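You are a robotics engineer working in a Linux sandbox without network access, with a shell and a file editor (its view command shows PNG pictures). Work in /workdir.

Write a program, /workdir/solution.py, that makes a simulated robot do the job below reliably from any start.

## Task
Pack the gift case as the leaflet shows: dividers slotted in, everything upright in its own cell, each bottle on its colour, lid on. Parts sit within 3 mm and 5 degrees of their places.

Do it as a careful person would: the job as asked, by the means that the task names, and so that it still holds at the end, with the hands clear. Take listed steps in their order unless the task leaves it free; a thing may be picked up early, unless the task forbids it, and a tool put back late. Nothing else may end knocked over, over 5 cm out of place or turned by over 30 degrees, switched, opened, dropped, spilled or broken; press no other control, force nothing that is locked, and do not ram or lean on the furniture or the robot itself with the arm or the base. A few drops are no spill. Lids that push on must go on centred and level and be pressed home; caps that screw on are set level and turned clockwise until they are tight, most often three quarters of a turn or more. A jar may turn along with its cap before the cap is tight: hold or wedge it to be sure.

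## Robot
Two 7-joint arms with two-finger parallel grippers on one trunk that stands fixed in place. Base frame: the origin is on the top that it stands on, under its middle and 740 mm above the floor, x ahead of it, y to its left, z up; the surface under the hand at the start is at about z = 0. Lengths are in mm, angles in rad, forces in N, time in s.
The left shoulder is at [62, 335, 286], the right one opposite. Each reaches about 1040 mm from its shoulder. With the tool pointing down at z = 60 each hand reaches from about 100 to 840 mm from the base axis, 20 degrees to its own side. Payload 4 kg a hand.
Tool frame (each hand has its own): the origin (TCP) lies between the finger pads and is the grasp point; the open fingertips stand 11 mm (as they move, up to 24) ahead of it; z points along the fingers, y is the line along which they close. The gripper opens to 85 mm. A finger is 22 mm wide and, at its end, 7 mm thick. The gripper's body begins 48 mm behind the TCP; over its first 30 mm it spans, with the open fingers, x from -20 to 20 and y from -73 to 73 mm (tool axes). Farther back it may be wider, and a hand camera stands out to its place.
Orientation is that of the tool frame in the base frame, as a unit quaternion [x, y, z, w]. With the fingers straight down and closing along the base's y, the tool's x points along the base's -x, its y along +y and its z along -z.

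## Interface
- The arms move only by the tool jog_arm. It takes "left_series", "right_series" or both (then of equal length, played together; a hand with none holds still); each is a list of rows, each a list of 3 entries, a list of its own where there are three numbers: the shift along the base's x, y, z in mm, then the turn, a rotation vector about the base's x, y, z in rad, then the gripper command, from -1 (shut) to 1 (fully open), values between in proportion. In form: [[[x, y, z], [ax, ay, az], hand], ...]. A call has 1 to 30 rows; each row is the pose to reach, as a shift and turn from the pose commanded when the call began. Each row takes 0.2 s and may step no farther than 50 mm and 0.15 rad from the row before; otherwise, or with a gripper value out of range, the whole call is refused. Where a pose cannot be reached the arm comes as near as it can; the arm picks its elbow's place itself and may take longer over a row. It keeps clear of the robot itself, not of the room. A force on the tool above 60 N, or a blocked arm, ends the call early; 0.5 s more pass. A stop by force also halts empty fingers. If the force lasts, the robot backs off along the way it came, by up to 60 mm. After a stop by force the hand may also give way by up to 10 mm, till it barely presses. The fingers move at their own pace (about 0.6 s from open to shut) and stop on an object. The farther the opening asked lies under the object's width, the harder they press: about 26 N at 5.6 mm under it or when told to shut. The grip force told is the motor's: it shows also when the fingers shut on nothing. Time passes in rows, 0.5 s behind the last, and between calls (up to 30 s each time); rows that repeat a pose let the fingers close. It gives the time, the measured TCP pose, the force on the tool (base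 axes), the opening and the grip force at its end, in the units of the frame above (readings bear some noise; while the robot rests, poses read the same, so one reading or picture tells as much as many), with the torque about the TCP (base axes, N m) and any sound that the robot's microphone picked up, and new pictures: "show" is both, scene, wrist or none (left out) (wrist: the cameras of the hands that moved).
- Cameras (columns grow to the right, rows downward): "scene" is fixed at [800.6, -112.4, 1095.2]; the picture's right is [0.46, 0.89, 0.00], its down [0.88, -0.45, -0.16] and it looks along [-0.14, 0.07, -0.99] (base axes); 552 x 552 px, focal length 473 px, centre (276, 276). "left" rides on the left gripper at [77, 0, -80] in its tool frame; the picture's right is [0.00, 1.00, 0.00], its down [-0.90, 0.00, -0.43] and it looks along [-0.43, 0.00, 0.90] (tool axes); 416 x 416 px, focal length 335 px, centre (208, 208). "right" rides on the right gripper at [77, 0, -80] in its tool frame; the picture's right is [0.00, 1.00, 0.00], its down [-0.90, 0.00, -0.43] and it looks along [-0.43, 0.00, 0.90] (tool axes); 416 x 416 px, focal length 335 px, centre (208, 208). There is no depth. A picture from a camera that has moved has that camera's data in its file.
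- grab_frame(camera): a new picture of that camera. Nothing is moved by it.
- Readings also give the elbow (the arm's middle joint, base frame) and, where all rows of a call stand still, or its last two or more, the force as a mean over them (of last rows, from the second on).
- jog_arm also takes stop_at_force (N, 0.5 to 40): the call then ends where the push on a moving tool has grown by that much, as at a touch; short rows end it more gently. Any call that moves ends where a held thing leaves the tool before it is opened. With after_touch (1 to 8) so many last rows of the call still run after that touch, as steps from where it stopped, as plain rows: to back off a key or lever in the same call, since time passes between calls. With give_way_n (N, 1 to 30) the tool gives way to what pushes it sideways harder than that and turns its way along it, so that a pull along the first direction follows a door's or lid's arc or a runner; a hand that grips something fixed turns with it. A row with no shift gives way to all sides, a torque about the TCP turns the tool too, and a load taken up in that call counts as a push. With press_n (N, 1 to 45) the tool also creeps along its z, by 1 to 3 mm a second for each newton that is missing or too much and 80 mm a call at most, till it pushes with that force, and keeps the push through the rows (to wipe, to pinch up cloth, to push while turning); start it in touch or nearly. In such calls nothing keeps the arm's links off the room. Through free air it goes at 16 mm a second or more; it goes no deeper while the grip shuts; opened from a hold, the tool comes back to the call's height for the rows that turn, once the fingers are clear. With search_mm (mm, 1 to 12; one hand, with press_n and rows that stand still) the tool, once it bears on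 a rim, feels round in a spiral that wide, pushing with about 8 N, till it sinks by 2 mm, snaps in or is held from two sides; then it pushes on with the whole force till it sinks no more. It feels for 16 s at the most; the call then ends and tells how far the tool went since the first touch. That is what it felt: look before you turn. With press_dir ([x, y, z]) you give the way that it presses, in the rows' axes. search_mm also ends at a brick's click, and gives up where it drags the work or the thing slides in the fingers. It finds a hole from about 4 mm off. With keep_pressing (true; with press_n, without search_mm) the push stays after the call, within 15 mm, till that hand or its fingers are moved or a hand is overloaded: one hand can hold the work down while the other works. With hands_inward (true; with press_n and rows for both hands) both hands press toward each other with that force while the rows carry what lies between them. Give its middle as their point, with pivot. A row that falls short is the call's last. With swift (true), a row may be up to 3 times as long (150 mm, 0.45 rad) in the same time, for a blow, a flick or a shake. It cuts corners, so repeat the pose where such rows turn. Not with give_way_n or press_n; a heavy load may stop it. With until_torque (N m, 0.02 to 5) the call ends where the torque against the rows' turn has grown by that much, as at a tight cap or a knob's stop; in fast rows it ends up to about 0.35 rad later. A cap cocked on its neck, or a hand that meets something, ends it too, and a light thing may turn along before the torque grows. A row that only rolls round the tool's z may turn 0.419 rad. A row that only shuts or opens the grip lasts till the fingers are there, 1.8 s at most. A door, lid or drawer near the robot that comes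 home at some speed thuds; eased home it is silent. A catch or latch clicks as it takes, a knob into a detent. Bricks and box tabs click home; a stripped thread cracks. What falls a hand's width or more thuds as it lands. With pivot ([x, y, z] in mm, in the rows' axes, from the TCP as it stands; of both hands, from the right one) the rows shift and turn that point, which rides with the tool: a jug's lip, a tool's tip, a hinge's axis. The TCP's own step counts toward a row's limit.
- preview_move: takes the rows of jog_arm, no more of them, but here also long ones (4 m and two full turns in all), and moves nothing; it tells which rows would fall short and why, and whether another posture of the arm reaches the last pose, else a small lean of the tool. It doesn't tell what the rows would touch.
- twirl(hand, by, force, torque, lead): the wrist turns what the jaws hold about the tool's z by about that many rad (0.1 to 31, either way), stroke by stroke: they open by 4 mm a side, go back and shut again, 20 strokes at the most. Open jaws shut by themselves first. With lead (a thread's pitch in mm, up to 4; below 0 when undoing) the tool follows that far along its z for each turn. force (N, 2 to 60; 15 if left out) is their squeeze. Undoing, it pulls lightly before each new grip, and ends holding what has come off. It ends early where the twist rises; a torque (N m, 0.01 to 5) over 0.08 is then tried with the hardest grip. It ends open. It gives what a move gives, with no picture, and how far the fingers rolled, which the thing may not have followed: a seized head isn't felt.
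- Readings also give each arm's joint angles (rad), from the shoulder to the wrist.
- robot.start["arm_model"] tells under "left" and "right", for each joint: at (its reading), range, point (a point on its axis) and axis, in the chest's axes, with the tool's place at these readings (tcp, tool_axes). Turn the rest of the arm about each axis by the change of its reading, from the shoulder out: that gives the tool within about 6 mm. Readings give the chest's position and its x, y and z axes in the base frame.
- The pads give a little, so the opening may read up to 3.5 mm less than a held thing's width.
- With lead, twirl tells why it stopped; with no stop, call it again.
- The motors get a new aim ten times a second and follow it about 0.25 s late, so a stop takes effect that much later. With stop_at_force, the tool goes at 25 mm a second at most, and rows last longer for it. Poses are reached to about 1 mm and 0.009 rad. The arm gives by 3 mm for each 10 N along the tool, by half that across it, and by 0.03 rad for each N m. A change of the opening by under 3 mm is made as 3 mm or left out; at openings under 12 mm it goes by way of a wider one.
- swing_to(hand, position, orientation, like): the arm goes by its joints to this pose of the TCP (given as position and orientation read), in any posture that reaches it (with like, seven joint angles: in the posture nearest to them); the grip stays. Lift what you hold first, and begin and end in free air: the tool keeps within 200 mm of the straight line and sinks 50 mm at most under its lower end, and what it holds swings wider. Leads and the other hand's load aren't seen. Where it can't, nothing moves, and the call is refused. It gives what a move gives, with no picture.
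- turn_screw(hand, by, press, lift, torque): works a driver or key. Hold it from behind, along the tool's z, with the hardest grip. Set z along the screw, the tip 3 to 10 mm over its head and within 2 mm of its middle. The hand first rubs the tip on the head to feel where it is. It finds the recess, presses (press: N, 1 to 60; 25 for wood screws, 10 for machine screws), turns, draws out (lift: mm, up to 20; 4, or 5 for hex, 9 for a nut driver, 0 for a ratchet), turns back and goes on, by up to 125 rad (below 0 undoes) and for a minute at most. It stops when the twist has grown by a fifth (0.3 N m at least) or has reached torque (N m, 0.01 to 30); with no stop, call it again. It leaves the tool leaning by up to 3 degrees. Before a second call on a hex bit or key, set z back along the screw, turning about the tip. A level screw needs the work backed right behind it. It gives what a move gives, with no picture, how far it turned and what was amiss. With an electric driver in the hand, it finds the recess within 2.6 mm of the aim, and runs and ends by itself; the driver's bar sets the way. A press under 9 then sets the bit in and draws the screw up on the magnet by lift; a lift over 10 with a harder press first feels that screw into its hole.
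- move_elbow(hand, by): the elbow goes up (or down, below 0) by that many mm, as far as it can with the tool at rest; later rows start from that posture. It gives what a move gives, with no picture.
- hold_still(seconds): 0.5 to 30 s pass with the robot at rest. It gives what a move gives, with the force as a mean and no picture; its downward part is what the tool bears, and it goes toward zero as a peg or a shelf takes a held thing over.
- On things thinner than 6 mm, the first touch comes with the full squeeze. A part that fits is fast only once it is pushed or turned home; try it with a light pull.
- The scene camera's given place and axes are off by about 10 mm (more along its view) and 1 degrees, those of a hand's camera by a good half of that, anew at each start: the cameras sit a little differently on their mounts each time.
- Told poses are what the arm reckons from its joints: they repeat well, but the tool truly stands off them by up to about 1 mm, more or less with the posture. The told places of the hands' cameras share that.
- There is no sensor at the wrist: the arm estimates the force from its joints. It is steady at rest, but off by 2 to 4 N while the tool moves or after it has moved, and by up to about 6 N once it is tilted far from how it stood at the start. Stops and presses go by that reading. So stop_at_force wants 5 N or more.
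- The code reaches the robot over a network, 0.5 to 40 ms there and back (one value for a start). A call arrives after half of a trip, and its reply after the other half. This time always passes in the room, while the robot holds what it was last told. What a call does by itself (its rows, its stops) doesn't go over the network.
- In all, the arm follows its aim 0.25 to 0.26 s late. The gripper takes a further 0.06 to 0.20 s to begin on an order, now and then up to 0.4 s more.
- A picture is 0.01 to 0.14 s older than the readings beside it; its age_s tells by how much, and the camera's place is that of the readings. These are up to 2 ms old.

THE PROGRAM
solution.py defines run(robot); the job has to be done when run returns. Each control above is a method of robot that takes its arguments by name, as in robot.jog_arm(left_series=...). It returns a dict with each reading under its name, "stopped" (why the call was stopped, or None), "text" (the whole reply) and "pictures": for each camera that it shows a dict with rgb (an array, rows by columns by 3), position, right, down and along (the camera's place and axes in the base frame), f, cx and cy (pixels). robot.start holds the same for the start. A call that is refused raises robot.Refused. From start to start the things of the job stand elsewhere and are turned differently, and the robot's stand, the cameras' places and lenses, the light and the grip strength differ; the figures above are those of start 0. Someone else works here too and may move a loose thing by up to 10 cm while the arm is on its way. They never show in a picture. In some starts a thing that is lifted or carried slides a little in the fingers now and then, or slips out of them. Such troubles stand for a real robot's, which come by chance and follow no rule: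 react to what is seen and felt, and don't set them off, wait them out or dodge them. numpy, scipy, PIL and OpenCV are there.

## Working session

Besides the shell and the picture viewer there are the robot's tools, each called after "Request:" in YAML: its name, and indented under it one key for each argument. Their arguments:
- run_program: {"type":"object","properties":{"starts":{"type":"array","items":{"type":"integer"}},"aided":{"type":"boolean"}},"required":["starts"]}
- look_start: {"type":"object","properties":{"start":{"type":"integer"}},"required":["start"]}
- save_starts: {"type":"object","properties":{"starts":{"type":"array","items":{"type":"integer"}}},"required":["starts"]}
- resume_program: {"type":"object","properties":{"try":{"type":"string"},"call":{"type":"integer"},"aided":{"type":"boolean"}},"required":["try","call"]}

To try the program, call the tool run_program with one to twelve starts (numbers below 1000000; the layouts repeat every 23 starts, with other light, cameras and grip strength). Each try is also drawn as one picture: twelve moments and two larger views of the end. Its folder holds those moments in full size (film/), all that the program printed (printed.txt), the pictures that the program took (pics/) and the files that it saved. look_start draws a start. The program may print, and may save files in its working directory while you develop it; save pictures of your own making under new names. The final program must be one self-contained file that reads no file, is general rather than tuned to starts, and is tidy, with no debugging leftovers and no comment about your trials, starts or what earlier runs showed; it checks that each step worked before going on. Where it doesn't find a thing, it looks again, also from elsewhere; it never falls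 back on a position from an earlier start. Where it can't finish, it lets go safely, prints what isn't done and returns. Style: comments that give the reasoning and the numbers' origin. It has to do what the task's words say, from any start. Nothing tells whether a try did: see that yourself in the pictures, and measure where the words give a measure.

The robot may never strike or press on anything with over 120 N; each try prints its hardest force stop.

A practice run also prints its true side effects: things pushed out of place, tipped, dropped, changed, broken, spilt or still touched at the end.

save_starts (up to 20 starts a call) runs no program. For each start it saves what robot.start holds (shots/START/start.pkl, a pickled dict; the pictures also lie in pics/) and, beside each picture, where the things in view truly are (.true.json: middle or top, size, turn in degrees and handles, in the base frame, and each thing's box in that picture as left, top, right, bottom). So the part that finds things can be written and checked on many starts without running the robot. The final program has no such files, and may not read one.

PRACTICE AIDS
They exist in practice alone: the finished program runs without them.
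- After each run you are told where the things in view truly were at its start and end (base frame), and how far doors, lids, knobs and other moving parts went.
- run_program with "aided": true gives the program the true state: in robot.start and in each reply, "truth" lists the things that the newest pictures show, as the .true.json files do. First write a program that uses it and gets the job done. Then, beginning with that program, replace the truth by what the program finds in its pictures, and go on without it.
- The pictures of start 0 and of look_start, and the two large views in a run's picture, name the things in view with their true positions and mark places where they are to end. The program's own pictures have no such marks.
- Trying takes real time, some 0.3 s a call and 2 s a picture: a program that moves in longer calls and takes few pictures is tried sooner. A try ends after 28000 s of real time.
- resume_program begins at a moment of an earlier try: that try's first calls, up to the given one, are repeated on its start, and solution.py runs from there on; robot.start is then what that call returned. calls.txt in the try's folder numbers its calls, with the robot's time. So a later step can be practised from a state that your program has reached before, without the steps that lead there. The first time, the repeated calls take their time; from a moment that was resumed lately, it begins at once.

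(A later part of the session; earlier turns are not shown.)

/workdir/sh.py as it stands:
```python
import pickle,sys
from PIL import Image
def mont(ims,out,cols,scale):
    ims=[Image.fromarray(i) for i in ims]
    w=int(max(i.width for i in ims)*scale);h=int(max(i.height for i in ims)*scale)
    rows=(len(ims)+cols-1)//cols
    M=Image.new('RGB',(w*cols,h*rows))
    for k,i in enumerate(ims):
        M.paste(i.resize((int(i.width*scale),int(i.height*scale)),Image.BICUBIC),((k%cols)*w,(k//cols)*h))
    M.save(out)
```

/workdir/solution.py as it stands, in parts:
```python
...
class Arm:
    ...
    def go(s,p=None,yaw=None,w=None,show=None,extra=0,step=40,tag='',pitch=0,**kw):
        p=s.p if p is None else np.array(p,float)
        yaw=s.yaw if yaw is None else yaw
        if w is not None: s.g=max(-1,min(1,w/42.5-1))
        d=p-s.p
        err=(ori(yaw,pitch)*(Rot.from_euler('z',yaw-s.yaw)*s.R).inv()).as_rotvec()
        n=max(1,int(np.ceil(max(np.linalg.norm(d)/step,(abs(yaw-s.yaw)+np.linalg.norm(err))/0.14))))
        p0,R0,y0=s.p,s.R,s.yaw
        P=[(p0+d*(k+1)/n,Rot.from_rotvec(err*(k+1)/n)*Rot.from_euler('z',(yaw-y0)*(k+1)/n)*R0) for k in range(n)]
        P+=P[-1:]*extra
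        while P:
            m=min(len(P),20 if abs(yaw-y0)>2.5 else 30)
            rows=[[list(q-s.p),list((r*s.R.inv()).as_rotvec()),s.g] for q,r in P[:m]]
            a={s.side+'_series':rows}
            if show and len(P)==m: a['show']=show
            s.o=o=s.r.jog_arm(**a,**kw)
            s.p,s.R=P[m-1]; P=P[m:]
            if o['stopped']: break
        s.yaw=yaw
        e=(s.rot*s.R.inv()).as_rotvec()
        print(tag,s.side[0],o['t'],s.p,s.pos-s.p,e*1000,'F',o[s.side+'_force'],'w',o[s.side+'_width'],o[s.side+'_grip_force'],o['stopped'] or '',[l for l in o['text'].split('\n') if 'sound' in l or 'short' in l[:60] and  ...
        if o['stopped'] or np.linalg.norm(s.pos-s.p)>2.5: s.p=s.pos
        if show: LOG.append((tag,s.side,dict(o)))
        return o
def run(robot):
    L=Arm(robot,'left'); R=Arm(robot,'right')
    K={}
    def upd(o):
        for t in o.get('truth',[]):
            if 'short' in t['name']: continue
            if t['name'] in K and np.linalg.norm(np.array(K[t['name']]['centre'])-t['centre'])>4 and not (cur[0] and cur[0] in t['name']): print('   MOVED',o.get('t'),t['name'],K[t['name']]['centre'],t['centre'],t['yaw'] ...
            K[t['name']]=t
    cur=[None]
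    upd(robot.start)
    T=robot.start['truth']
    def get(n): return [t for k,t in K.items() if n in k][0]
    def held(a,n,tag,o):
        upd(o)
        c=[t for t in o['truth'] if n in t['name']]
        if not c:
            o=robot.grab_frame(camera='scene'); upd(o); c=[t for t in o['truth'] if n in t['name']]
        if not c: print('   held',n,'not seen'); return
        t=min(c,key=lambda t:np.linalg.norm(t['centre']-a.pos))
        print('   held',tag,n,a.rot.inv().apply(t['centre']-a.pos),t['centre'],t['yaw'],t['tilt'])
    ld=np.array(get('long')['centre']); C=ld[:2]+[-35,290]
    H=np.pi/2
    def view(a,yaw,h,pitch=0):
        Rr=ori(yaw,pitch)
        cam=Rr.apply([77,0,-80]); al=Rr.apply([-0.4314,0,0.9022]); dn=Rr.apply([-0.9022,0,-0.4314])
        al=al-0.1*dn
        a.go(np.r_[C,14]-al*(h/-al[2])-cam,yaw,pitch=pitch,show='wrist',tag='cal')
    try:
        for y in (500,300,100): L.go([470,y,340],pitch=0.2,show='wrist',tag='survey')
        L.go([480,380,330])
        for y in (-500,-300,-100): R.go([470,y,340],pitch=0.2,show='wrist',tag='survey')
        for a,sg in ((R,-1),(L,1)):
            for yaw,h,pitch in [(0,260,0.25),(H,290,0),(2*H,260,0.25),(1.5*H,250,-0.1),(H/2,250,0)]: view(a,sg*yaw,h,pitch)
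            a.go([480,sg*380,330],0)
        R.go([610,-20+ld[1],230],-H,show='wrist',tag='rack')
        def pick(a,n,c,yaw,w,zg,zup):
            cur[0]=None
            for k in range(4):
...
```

```bash
cd /workdir; sed -n 6,30p runs/008_start6/printed.txt | cut -c1-130; sed -n 26,36p runs/008_start3/printed.txt | cut -c1-130; sed -n 72,80p runs/008_start8/printed.txt | cut -c1-130; grep -n "MOVED" runs/008_start{1,2}/printed.txt; python3 - <<'E'
import pickle
from sh import mont
def D(s):
    L=pickle.load(open(f'runs/008_start{s}/log.pkl','rb')); D={}
    for t,sd,o in L: D.setdefault(t,[]).append(o['pictures'][sd]['rgb'])
    return D
a=D(3);b=D(8);c=D(18)
mont([a['long over'][0],a['long done'][0],b['short over'][2],b['short done'][2],c['short over'][1],c['short over'][2],c['short done'][2],b['long near'][0]],'v/a.png',4,1)
E
```

```text
survey r 12.9 [ 470. -300.  340.] [-0.3  0.3 -0.1] [-3.8 -1.7  2.4] F [-0.3, -0.1, 0.5] w 85.2 0.1  
survey r 15.2 [ 470. -100.  340.] [ 0.4 -1.5  0. ] [ 2.2 -1.7  1.8] F [0.1, 0.2, 0.1] w 85.2 0.0  
cal r 17.4 [554.7 -80.  177.4] [0.  0.7 0.9] [0.  0.7 0. ] F [-0.9, 0.3, 0.7] w 85.2 0.0  
cal r 19.3 [525.  -52.3 224. ] [ 27.3 -26.9 -43.6] [ 187.8  190.9 1454.1] F [-1.0, 1.5, 1.3] w 85.2 0.1  
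cal r 20.0 [495.3 -80.  177.4] [54.9  0.4  2.9] [ -10.6   23.7 3016.4] F [-0.6, 1.3, 0.8] w 85.2 0.1  
cal r 22.1 [549.8 -55.2 192.1] [-1.2 -9.6 -4.8] [ 548.6  530.1 2634.5] F [-1.0, 1.7, -0.6] w 85.2 0.0  
cal r 25.0 [515.6 -70.6 184. ] [-1.3  0.4 -0.1] [-345.2  361.6 2706. ] F [1.0, -0.8, 1.3] w 85.2 0.1  
 r 28.2 [ 480. -380.  330.] [ 0.   0.7 -1.2] [-495.7   14.  2699.7] F [-1.6, 0.9, 1.3] w 85.2 0.0  
cal l 31.7 [554.7 -80.  177.4] [ 0.  -0.8 -0.2] [2.5 0.7 3.7] F [-0.1, 1.3, -1.1] w 85.2 0.2  
cal l 35.0 [ 525.  -107.7  224. ] [0.1 0.2 0.1] [1.4 1.4 1.4] F [1.1, 1.4, -0.6] w 85.2 0.2  
cal l 38.5 [495.3 -80.  177.4] [-0.1  0.2 -0. ] [-4.2 -0.7  1.5] F [1.2, 0.6, 0.5] w 85.2 0.0  
cal l 40.9 [ 549.8 -104.8  192.1] [-0.2 -0.2  0.5] [ 3.   2.8 -2. ] F [0.6, 1.4, -0.7] w 85.2 0.0  
cal l 43.9 [515.6 -89.4 184. ] [ 0.4 -0.1  1.1] [-2.9 -3.4  0.5] F [1.5, 0.7, 0.0] w 85.2 0.0  
 l 47.2 [480. 380. 330.] [ 0.3 -0.1  0.5] [-2. -0.  4.] F [1.0, -0.4, 0.3] w 85.2 0.0  
rack r 50.9 [ 610. -390.  230.] [-0.5  0.2  0.8] [   9.9  497.5 2703.3] F [0.1, 1.0, -0.4] w 85.2 0.1  
long pre r 52.5 [ 560. -370.  200.] [-0.4 -0.4  0.4] [  13.9  497.4 2705. ] F [-0.4, 0.4, 1.3] w 16.0 0.1  
long near r 53.4 [ 560. -370.  130.] [ 0.1 -0.6  0.4] [  17.8  497.5 2703.3] F [-0.9, 1.2, 0.0] w 16.0 0.0  
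 r 54.8 [ 560. -370.   72.] [-1.  -0.6  0.1] [  15.9  495.5 2703.6] F [0.4, 0.5, 0.8] w 16.0 0.1  
long grip r 56.1 [ 560. -370.   72.] [0.8 0.4 0.1] [  -0.   502.2 2724.5] F [2.9, -0.3, -0.3] w 12.0 24.5  
   held grip long [-11.8   3.   34. ] [560.0, -370.0, 36.0] 90.0 0
long up r 58.5 [ 560. -370.  200.] [ 0.  -0.2 -0.5] [  13.9  497.5 2701.6] F [-1.0, 0.9, 0.4] w 2.8 20.1  
   held up long [-15.4  -0.   35.4] [563.0, -369.0, 161.0] 68.0 6
 r 61.4 [525. -80. 200.] [ 0.1 -0.8 -0.1] [  13.9  497.5 2701.6] F [-0.5, 1.0, -0.6] w 2.8 20.2  
long over r 63.1 [525. -80. 135.] [ 0.4 -0.6 -0.1] [  13.9  497.5 2701.6] F [-0.1, 1.7, 0.5] w 2.8 19.5  
   held over long [-16.1  -0.4  35.6] [529.0, -79.0, 96.0] 68.0 6
long up r 60.8 [ 560. -270.  200.] [ 0.1 -0.2  0.2] [ 0.   0.  -1.4] F [0.5, -1.8, -1.0] w 2.9 37.7  
   held up long [ 0.2 -0.1 36.2] [560.0, -270.0, 164.0] 90.0 0
 r 63.6 [525.  20. 200.] [-0.1 -0.2 -0.2] [ 0.  0. -0.] F [-0.3, -0.2, -0.4] w 2.9 37.1  
long over r 65.3 [525.  20. 135.] [ 0.6 -0.8  0.2] [ 0.   0.  -1.4] F [0.6, -1.1, -0.6] w 2.9 38.1  
   held over long [ 0.8  0.4 36.2] [526.0, 20.0, 99.0] 90.0 0
enter r 70.0 [525.  20. 110.] [0.8 0.  9.3] [ 2.8  2.8 -1.4] F [-0.1, -1.0, -0.7] w 2.9 38.1 stopped in row 21 (right hand): the f
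seat r 73.5 [525.  20.  77.] [-0.3 -0.5 21.7] [ 2.8 -2.8 -5.7] F [-0.2, -0.4, 1.2] w 2.9 37.3 stopped in row 15 (right hand): the 
 r 74.8 [524.7  19.5  98.7] [-0.2  0.4 -0.3] [-2.8 -0.  -2.8] F [0.1, -0.3, -0.5] w 16.0 0.0  
long done r 76.7 [525.  20. 200.] [-0.1  1.  -1.4] [-2.8 -0.  -2.8] F [0.3, -0.4, -0.6] w 16.0 0.1  
   held end long [  2.4   0.1 134.6] [525.0, 23.0, 64.0] 90.0 11
short pre r 80.0 [ 660. -351.  200.] [0.1 1.1 0.1] [ 0.  -2.8 -1.4] F [0.0, -1.1, 0.0] w 16.0 0.0  
   held up short [17.1 -0.6 36. ] [610.0, -335.0, 164.0] 90.0 0
 r 142.4 [540.6  -2.5 200. ] [ 0.3 -2.1  0.6] [ 0. -4. -6.] F [-0.1, 1.1, -1.6] w 2.8 20.1  
short over r 143.3 [540.6  -2.5 142. ] [ 0.3 -1.5  0.3] [ 0. -4. -4.] F [-0.7, 1.8, 0.2] w 2.8 20.1  
   held over short [17.  -0.1 36.2] [524.0, -4.0, 106.0] 180.0 0
enter r 149.3 [540.6  -2.5 112. ] [ 0.8 -1.1  8.9] [ 6. -2. -6.] F [0.0, 1.5, 0.4] w 2.8 20.2 stopped in row 27 (right hand): the 
seat r 150.8 [540.6  -2.5  77. ] [ 0.8 -0.8 43.9] [ 2.  2. -2.] F [-0.3, 1.9, 0.5] w 3.1 20.1 stopped in row 5 (right hand): the f
 r 152.3 [541.4  -3.3 120.9] [-0.2 -0.8 -0.1] [ 2.  2. -2.] F [0.0, 1.9, -0.4] w 16.0 0.1  
short done r 154.0 [540.6  -2.5 200. ] [-0.3  0.4 -1.6] [ 0.  2. -2.] F [-0.1, 0.8, -0.8] w 16.0 0.1  
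   held end short [ 15.1  -0.9 114.4] [525.0, -3.0, 84.0] 180.0 1
```

View /workdir/v/a.png

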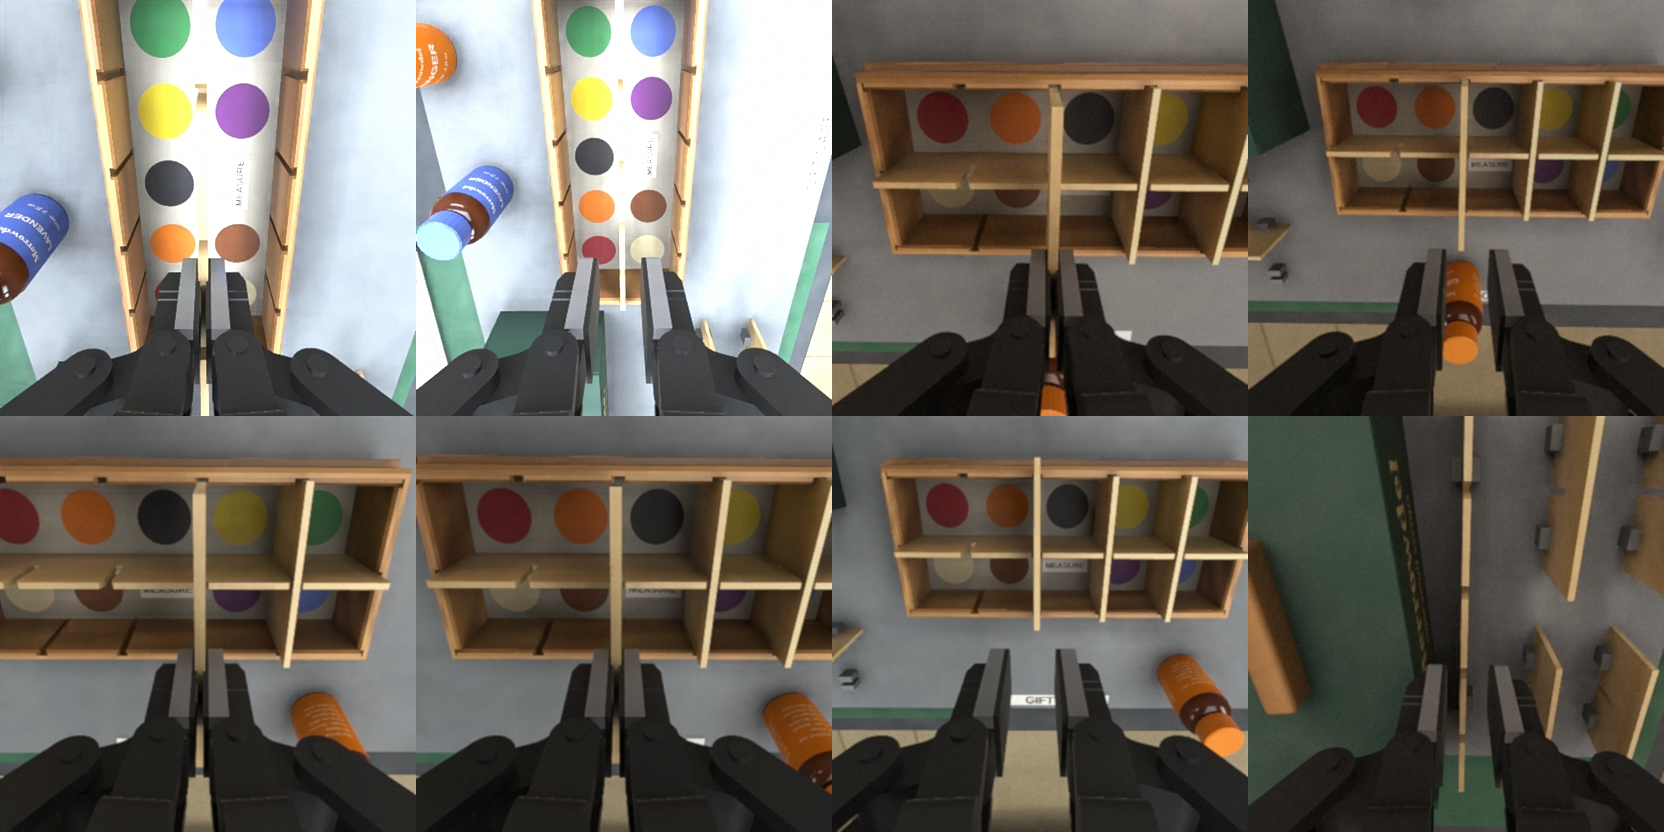

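```bash
cd /workdir; python3 - <<'E'
import pickle
L=pickle.load(open('runs/008_start6/log.pkl','rb'))
for t,s,o in L[6:10]:
    print(t,[l for l in o['text'].split('\n') if not l.startswith(('left_','chest','right_f','right_t','right_w','right_g'))]); print([k for k in o.keys() if not k.startswith(('left_','right_'))])
E
cat > mot.py <<'E'
import numpy as np, pickle
from scipy.spatial.transform import Rotation as Rot
np.set_printoptions(precision=1,suppress=True,linewidth=200)
E
python3 - <<'E'
s=open('/workdir/solution.py').read()
open('/workdir/aided1.py','w').write(s)
s=s[:s.index('def run(robot)')].replace("        print(tag,","        if tag: P_(tag,")
s=s.replace("LOG=[]","LOG=[]\ndef P_(*a):\n    with open('log.txt','a') as f: print(*a,file=f)")
s+='''def run(robot):
    R=Arm(robot,'right'); H=np.pi/2
    T=robot.start['truth']
    ld=np.array([t for t in T if 'long' in t['name']][0]['centre']); C=ld[:2]+[-35,290]
    def settle(p):
        for k in range(3):
            e=np.array(p)-R.pos
            if abs(e[:2]).max()<0.2: break
            R.go(R.p+e*[1,1,0])
    def trials(t,offs):
        for o in offs:
            p=t+o
            R.go([*p,125]); settle([*p,125]); a=R.pos
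            r=R.go(R.p-[0,0,10],step=0.5,stop_at_force=8)
            P_('off',o,'start',a[:2]-t,'end',R.pos-[*t,64],'F',r['right_force'],'STOP' if r['stopped'] else '')
            R.go(R.p*[1,1,0]+[0,0,125],step=5)
    R.go([*ld[:2],200],-H,w=16); R.go([*ld[:2],90]); settle([*ld[:2],90]); R.go(R.p-[0,0,18],step=10); R.go(w=0,extra=2); P_('grip',R.pos)
    R.go([*ld[:2],200]); R.go([*C,200]); R.go([*C,125]); settle([*C,125]); R.go(R.p-[0,0,15],step=1); R.go(R.p-[0,0,33],step=3); R.go(w=16,extra=2); R.go([*C,200])
    d=ld[:2]+[50,65]
    R.go([*d,200]); R.go([*d,90]);  settle([*d,90]); R.go(R.p-[0,0,18],step=10); R.go(w=0,extra=2); P_('grip',R.pos-[*d,0]); R.go([*d,200])
    t=C+[0,22.5]
    R.go([*t,200],0); R.go([*t,125],show='wrist')
    trials(t,[(0,y) for y in (0,0.5,1,1.5,2,-0.5,-1,-1.5,-2)]+[(x,0) for x in (0.5,1,1.5,2,2.5,-0.5,-1,-1.5,-2,-2.5)]+[(0,0)])
    o=R.go([*t,125],show='wrist'); P_([x for x in o['truth'] if 'div' in x['name']])
    settle([*t,125]); R.go(R.p-[0,0,12],step=1); R.go(R.p*[1,1,0]+[0,0,96],step=3,tag='in'); R.go(w=12,extra=2); o=R.go([*t,130],show='wrist');  P_([x for x in o['truth'] if 'div' in x['name']])
    R.go(w=0,extra=2); R.go([*t,100]); R.go([*t,88],step=1,stop_at_force=8,tag='press')
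    # is the case loose? push its end wall gently from outside
    R.go([*t,150]); R.go([C[0],C[1]-145,150]); R.go([C[0],C[1]-145,70],tag='beside'); R.go([C[0],C[1]-120,70],step=1,stop_at_force=20,tag='push')
    R.go([C[0],C[1]-145,70]); o=R.go([C[0],C[1]-145,200],show='wrist'); P_([x for x in o['truth'] if 'div' in x['name'] or 'case' in x['name']])
'''
open('/workdir/solution.py','w').write(s)
E
```

```text
cal ['t: 17.4', 'right_position: [554.7, -79.3, 178.3]', 'right_orientation: [0.0, 0.992, 0.0, -0.125]', 'right_joint angles: [0.836, 1.082, 1.239, 0.991, -0.967, 1.838, -3.06]', 'right_elbow: [318.0, -58.9, 477.9]', "right joints allow a turn about the tool's z of: [0.0, -6.283]"]
['stopped', 'text', 't', "right joints allow a turn about the tool's z of", 'chest position', 'chest axes', 'truth', 'pictures']
cal ['t: 19.3', 'right_position: [552.3, -79.2, 180.4]', 'right_orientation: [0.054, 0.991, -0.001, -0.122]', 'right_joint angles: [0.881, 1.246, 1.649, 1.021, -1.292, 2.046, -3.056]', 'right_elbow: [325.1, -29.0, 413.9]', 'right hand out of reach, approached as far as the arm can: row 2 (row 2: joint 6, 7 at its end (1 is at the shoulder); short by 5.0 mm and 0.122 rad)', "right joints allow a turn about the tool's z of: [0.0, -6.283]"]
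['stopped', 'text', 't', 'right hand out of reach, approached as far as the arm can', "right joints allow a turn about the tool's z of", 'chest position', 'chest axes', 'truth', 'pictures']
cal ['t: 20.0', 'right_position: [550.2, -79.6, 180.3]', 'right_orientation: [0.063, 0.991, 0.0, -0.121]', 'right_joint angles: [0.887, 1.244, 1.653, 1.038, -1.29, 2.044, -3.063]', 'right_elbow: [323.0, -27.1, 414.9]', 'right hand out of reach, approached as far as the arm can: row 1 (row 1: joint 6, 7 at its end (1 is at the shoulder); short by 3.0 mm and 0.087 rad)', "right joints allow a turn about the tool's z of: [0.0, -6.283]"]
['stopped', 'text', 't', 'right hand out of reach, approached as far as the arm can', "right joints allow a turn about the tool's z of", 'chest position', 'chest axes', 'truth', 'pictures']
cal ['t: 22.1', 'right_position: [548.6, -64.8, 187.3]', 'right_orientation: [-0.182, 0.957, -0.091, -0.206]', 'right_joint angles: [0.674, 1.145, 0.763, 0.504, -0.546, 2.051, -3.063]', 'right_elbow: [365.2, -94.9, 456.0]', 'right hand out of reach, approached as far as the arm can: row 7 (row 7: joint 6, 7 at its end (1 is at the shoulder); short by 5.0 mm and 0.105 rad)', "right joints allow a turn about the tool's z of: [0.0, -6.283]"]
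['stopped', 'text', 't', 'right hand out of reach, approached as far as the arm can', "right joints allow a turn about the tool's z of", 'chest position', 'chest axes', 'truth', 'pictures']
```

Request:
run_program:
  starts: [1]
  aided: true

```text
start 1: the program ran to its end; ended at 227 s after 157 calls; force stops 0; side effects: gift short is still touched; picture: runs/009_start1/film.png
truly, at the start (base frame, mm): long divider middle [560.0, -270.0, 36.0], turned 90.0 degrees; short divider middle [660.0, -335.0, 36.0], turned 90.0 degrees; short divider middle [660.0, -205.0, 36.0], turned 90.0 degrees; short divider middle [610.0, -335.0, 36.0], turned 90.0 degrees; short divider middle [610.0, -205.0, 36.0], turned 90.0 degrees; cherry gift bottle middle [578.0, 276.0, 55.0], turned -100.0 degrees; ginger gift bottle middle [658.0, 118.0, 55.0], turned 145.0 degrees; lemon gift bottle middle [393.0, 270.0, 55.0], turned 61.0 degrees; mint gift bottle middle [696.0, 399.0, 55.0], turned 148.0 degrees; vanilla gift bottle middle [486.0, 341.0, 55.0], turned -103.0 degrees; cinnamon gift bottle middle [417.0, -23.0, 55.0], turned 14.0 degrees; elderberry gift bottle middle [697.0, 276.0, 55.0], turned 19.0 degrees; lavender gift bottle middle [396.0, 137.0, 55.0], turned -64.0 degrees; recipe tube middle [598.0, 408.0, 53.0], turned 174.0 degrees; bar measure middle [586.0, 338.0, 51.0], turned 152.0 degrees; gift case lid middle [450.0, -270.0, 56.0], turned 90.0 degrees
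truly, at the end (base frame, mm): long divider middle [526.0, 29.0, 42.0], turned 90.0 degrees; short divider middle [660.0, -335.0, 36.0], turned 90.0 degrees; short divider middle [660.0, -205.0, 36.0], turned 90.0 degrees; short divider middle [610.0, -335.0, 36.0], turned 90.0 degrees; short divider middle [522.0, -125.0, 177.0], turned -180.0 degrees; cherry gift bottle middle [578.0, 276.0, 55.0], turned -100.0 degrees; ginger gift bottle middle [658.0, 118.0, 55.0], turned 145.0 degrees; lemon gift bottle middle [393.0, 270.0, 55.0], turned 61.0 degrees; mint gift bottle middle [696.0, 399.0, 55.0], turned 148.0 degrees; vanilla gift bottle middle [486.0, 341.0, 55.0], turned -103.0 degrees; cinnamon gift bottle middle [417.0, -23.0, 55.0], turned 14.0 degrees; elderberry gift bottle middle [697.0, 276.0, 55.0], turned 19.0 degrees; lavender gift bottle middle [396.0, 137.0, 55.0], turned -64.0 degrees; recipe tube middle [598.0, 408.0, 53.0], turned 174.0 degrees; bar measure middle [586.0, 338.0, 51.0], turned 152.0 degrees; gift case lid middle [450.0, -270.0, 56.0], turned 90.0 degrees
```

```bash
cd /workdir; d=$(ls -d runs/* | tail -1); cut -c1-420 $d/log.txt
```

```text
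grip [ 559.6 -269.6   72.2]
grip [ 0.4  0.5 71.1]
off (0, 0) start [-0.2  0.1] end [ 0.3  0.  50.7] F [-0.3, 0.9, 0.9] 
off (0, 0.5) start [0.4 0.8] end [ 0.3  0.4 50.2] F [-0.7, 1.2, 1.2] 
off (0, 1) start [0.8 1. ] end [ 0.5  0.9 55.5] F [-0.4, 0.9, 0.6] STOP
off (0, 1.5) start [0.5 0.7] end [-0.2  0.9 54.8] F [-1.0, 0.2, 1.3] STOP
off (0, 2) start [-0.7  2.4] end [ 0.1  2.  55.1] F [0.4, -1.2, 6.8] 
off (0, -0.5) start [-0.7 -0.7] end [-0.2 -0.1 55.4] F [0.9, 1.2, 0.6] STOP
off (0, -1) start [ 0.2 -1.4] end [-0.2 -0.8 55.3] F [0.2, -0.2, 1.1] STOP
off (0, -1.5) start [-0.1 -1.6] end [ 0.1 -1.1 55.5] F [1.0, 0.3, 0.4] STOP
off (0, -2) start [ 0.1 -1.9] end [ 0.3 -1.4 55.2] F [-1.8, -0.4, 7.5] 
off (0.5, 0) start [0.5 0. ] end [ 0.   0.  55.5] F [0.3, 0.3, 1.8] STOP
off (1, 0) start [ 0.8 -0.6] end [ 0.2 -0.4 55.1] F [0.0, 0.2, 1.0] STOP
off (1.5, 0) start [1.4 0.4] end [ 1.   0.5 55.6] F [1.1, 0.4, 0.5] STOP
off (2, 0) start [1.2 0.3] end [ 0.7  0.1 54.6] F [-1.2, -0.3, 7.1] 
off (2.5, 0) start [2.4 0.1] end [ 2.2  0.  54.6] F [1.6, 0.7, 1.2] STOP
off (-0.5, 0) start [-0.4  0.6] end [-0.3  0.7 53.9] F [-1.1, 0.7, 5.5] 
off (-1, 0) start [-0.8  0.5] end [-0.3  0.5 53.9] F [-0.9, -1.4, 5.4] 
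off (-1.5, 0) start [-1.8 -0.3] end [-1.3  0.3 52.8] F [1.6, 1.4, 4.4] 
off (-2, 0) start [-1.6 -0.1] end [-2.5 -0.2 52. ] F [0.4, 1.2, 3.3] 
off (-2.5, 0) start [-2.8 -0.2] end [-2.9  0.1 51.5] F [1.1, -0.2, 1.1] 
off (0, 0) start [0.1 0.3] end [ 0.1  0.2 53.2] F [-0.7, 0.3, 4.2] 
[{'name': 'long divider', 'centre': [525.0, 20.0, 42.0], 'size': [227.0, 3.0, 56.0], 'yaw': 90.0, 'tilt': 0, 'foot_top_z': [14.0, 70.0]}, {'name': 'short divider', 'centre': [660.0, -335.0, 36.0], 'size': [92.0, 3.0, 56.0], 'yaw': 90.0, 'tilt': 0, 'foot_top_z': [8.0, 64.0]}, {'name': 'short divider', 'centre': [660.0, -205.0, 36.0], 'size': [92.0, 3.0, 56.0], 'yaw': 90.0, 'tilt': 0, 'foot_top_z': [8.0, 64.0]}, {'name
in r 206.8 [524.9  42.9  96. ] [-3.   0.8  5.9] [4. 0. 2.] F [-7.9, -1.8, 15.7] w 3.2 25.2  
[{'name': 'long divider', 'centre': [526.0, 21.0, 42.0], 'size': [227.0, 3.0, 56.0], 'yaw': 90.0, 'tilt': 0, 'foot_top_z': [14.0, 70.0]}, {'name': 'short divider', 'centre': [660.0, -335.0, 36.0], 'size': [92.0, 3.0, 56.0], 'yaw': 90.0, 'tilt': 0, 'foot_top_z': [8.0, 64.0]}, {'name': 'short divider', 'centre': [660.0, -205.0, 36.0], 'size': [92.0, 3.0, 56.0], 'yaw': 90.0, 'tilt': 0, 'foot_top_z': [8.0, 64.0]}, {'name
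press r 216.1 [525.   42.5  88. ] [ 1.8  0.9 10. ] [  6. -20.   2.] F [-1.2, -0.2, 0.6] w 2.7 24.8 stopped in row 21 (right hand): the force on the tool changed by as much as was asked; the commanded pose now lies on the row's line, as far along as the tool got 
beside r 219.4 [ 525. -125.   70.] [2.4 0.1 2.4] [  6. -22.   0.] F [3.6, -0.5, 7.2] w 2.7 25.0  
push r 225.1 [ 525. -100.   70.] [-0.4 -4.2 -1. ] [  2. -22.  -4.] F [0.6, -8.0, 5.6] w 2.7 24.7  
[{'name': 'long divider', 'centre': [526.0, 29.0, 42.0], 'size': [227.0, 3.0, 56.0], 'yaw': 90.0, 'tilt': 0, 'foot_top_z': [14.0, 70.0]}, {'name': 'short divider', 'centre': [660.0, -335.0, 36.0], 'size': [92.0, 3.0, 56.0], 'yaw': 90.0, 'tilt': 0, 'foot_top_z': [8.0, 64.0]}, {'name': 'short divider', 'centre': [660.0, -205.0, 36.0], 'size': [92.0, 3.0, 56.0], 'yaw': 90.0, 'tilt': 0, 'foot_top_z': [8.0, 64.0]}, {'name
```

```bash
cd /workdir
python3 - <<'E'
import pickle,numpy as np
from sh import mont
np.set_printoptions(precision=1,suppress=True,linewidth=200)
ims=[]
for s in range(23):
    o=pickle.load(open(f'shots/{s}/start.pkl','rb'))
    print(s,*[f"{np.array(o[a+'_position']).round()} {np.array(o[a+'_joint angles'])} f{o['pictures'][a]['f']:.0f}" for a in('left','right')])
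    ims+=[o['pictures'][a]['rgb'] for a in('left','right')]
mont(ims,'v/a.png',8,0.5)
E
```

```text
0 [455.  68. 366.] [ 0.4  0.4 -0.3  1.2  0.1  1.6  2.5] f335 [ 406. -217.  363.] [-0.6  0.3 -1.3  1.5  0.3  1.5  2.5] f335
1 [419. 190. 322.] [-0.1  0.2 -0.5  1.6  0.1  1.4  2.6] f335 [ 483. -249.  279.] [-0.5  0.6 -1.2  1.5  0.5  1.4  2.4] f335
2 [432. 158. 327.] [-0.   0.3 -0.6  1.5  0.2  1.4  2.5] f335 [ 487. -241.  322.] [-0.5  0.5 -1.1  1.4  0.5  1.5  2.5] f335
3 [427. 171. 326.] [-0.   0.3 -0.6  1.5  0.1  1.4  2.6] f335 [ 413. -203.  351.] [-0.5  0.4 -1.3  1.5  0.4  1.5  2.4] f335
4 [425. 175. 335.] [-0.3  0.3 -0.9  1.5  0.3  1.4  2.5] f335 [ 468. -276.  304.] [-0.7  0.6 -1.4  1.5  0.6  1.5  2.4] f335
5 [425. 175. 281.] [-0.1  0.3 -0.7  1.7  0.2  1.3  2.5] f335 [ 484. -248.  336.] [-0.5  0.5 -1.2  1.4  0.5  1.5  2.5] f335
6 [449.  98. 277.] [ 0.2  0.4 -0.5  1.5  0.2  1.3  2.4] f335 [ 442. -391.  304.] [ 0.7  0.3  1.1  1.7 -0.3  1.3 -2.7] f335
7 [442. 128. 321.] [ 0.   0.4 -0.7  1.4  0.2  1.4  2.4] f335 [ 492. -231.  268.] [-0.4  0.6 -1.1  1.5  0.5  1.4  2.5] f335
8 [423. 180. 296.] [-0.1  0.3 -0.6  1.6  0.2  1.3  2.6] f335 [ 515. -260.  261.] [-0.4  0.6 -0.9  1.5  0.5  1.3  2.6] f335
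9 [452.  83. 256.] [ 0.2  0.5 -0.5  1.5  0.2  1.2  2.4] f335 [ 315. -719.  284.] [-1.2  0.4 -0.3  1.4  0.1  1.3 -2.3] f335
10 [458.  40. 365.] [ 0.5  0.4 -0.2  1.1  0.1  1.6  2.5] f335 [ 375. -267.  354.] [ 2.1 -0.5  1.3  1.7  0.5  1.6  2.3] f335
11 [495. 226. 270.] [-0.4  0.5 -0.9  1.5  0.4  1.3  2.5] f335 [ 415. -198.  353.] [-0.5  0.3 -1.1  1.5  0.3  1.5  2.5] f335
12 [509. 192. 260.] [-0.2  0.6 -0.9  1.5  0.4  1.3  2.5] f335 [ 475. -264.  298.] [-0.6  0.6 -1.3  1.5  0.5  1.4  2.5] f335
13 [434. 151. 304.] [ 0.1  0.3 -0.4  1.5  0.1  1.3  2.6] f335 [ 478. -260.  317.] [-0.6  0.6 -1.3  1.5  0.6  1.5  2.4] f335
14 [442. 125. 302.] [ 0.1  0.4 -0.5  1.5  0.2  1.3  2.5] f335 [ 454. -300.  302.] [-0.8  0.7 -1.5  1.6  0.7  1.5  2.4] f335
15 [444. 121. 288.] [ 0.1  0.4 -0.6  1.5  0.2  1.3  2.4] f335 [ 481. -253.  322.] [-0.6  0.6 -1.3  1.4  0.6  1.5  2.4] f335
16 [435. 149. 300.] [-0.1  0.4 -0.7  1.5  0.2  1.3  2.5] f335 [ 480. -256.  291.] [-0.6  0.6 -1.2  1.5  0.5  1.4  2.5] f335
17 [536.  88. 306.] [ 0.2  0.6 -0.5  1.1  0.2  1.5  2.5] f335 [ 456. -297.  331.] [-0.8  0.6 -1.5  1.5  0.6  1.6  2.5] f335
18 [484. 247. 267.] [-0.2  0.4 -0.5  1.6  0.2  1.2  2.8] f335 [ 440. -134.  305.] [ 0.   0.4 -0.6  1.5  0.2  1.4  2.5] f335
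19 [446. 110. 277.] [ 0.1  0.4 -0.6  1.5  0.2  1.3  2.4] f335 [ 426. -170.  332.] [-0.2  0.3 -0.8  1.5  0.2  1.4  2.5] f335
20 [428. 168. 317.] [-0.2  0.3 -0.9  1.5  0.3  1.4  2.5] f335 [ 459. -291.  337.] [-0.7  0.6 -1.4  1.5  0.6  1.6  2.5] f335
21 [358. 115. 358.] [ 0.3  0.1 -0.4  1.5  0.1  1.5  2.5] f335 [ 475. -263.  276.] [-0.6  0.6 -1.2  1.6  0.6  1.4  2.4] f335
22 [447. 108. 288.] [ 0.2  0.4 -0.4  1.5  0.2  1.3  2.5] f335 [ 478. -257.  335.] [-0.6  0.6 -1.4  1.4  0.6  1.6  2.4] f335
```

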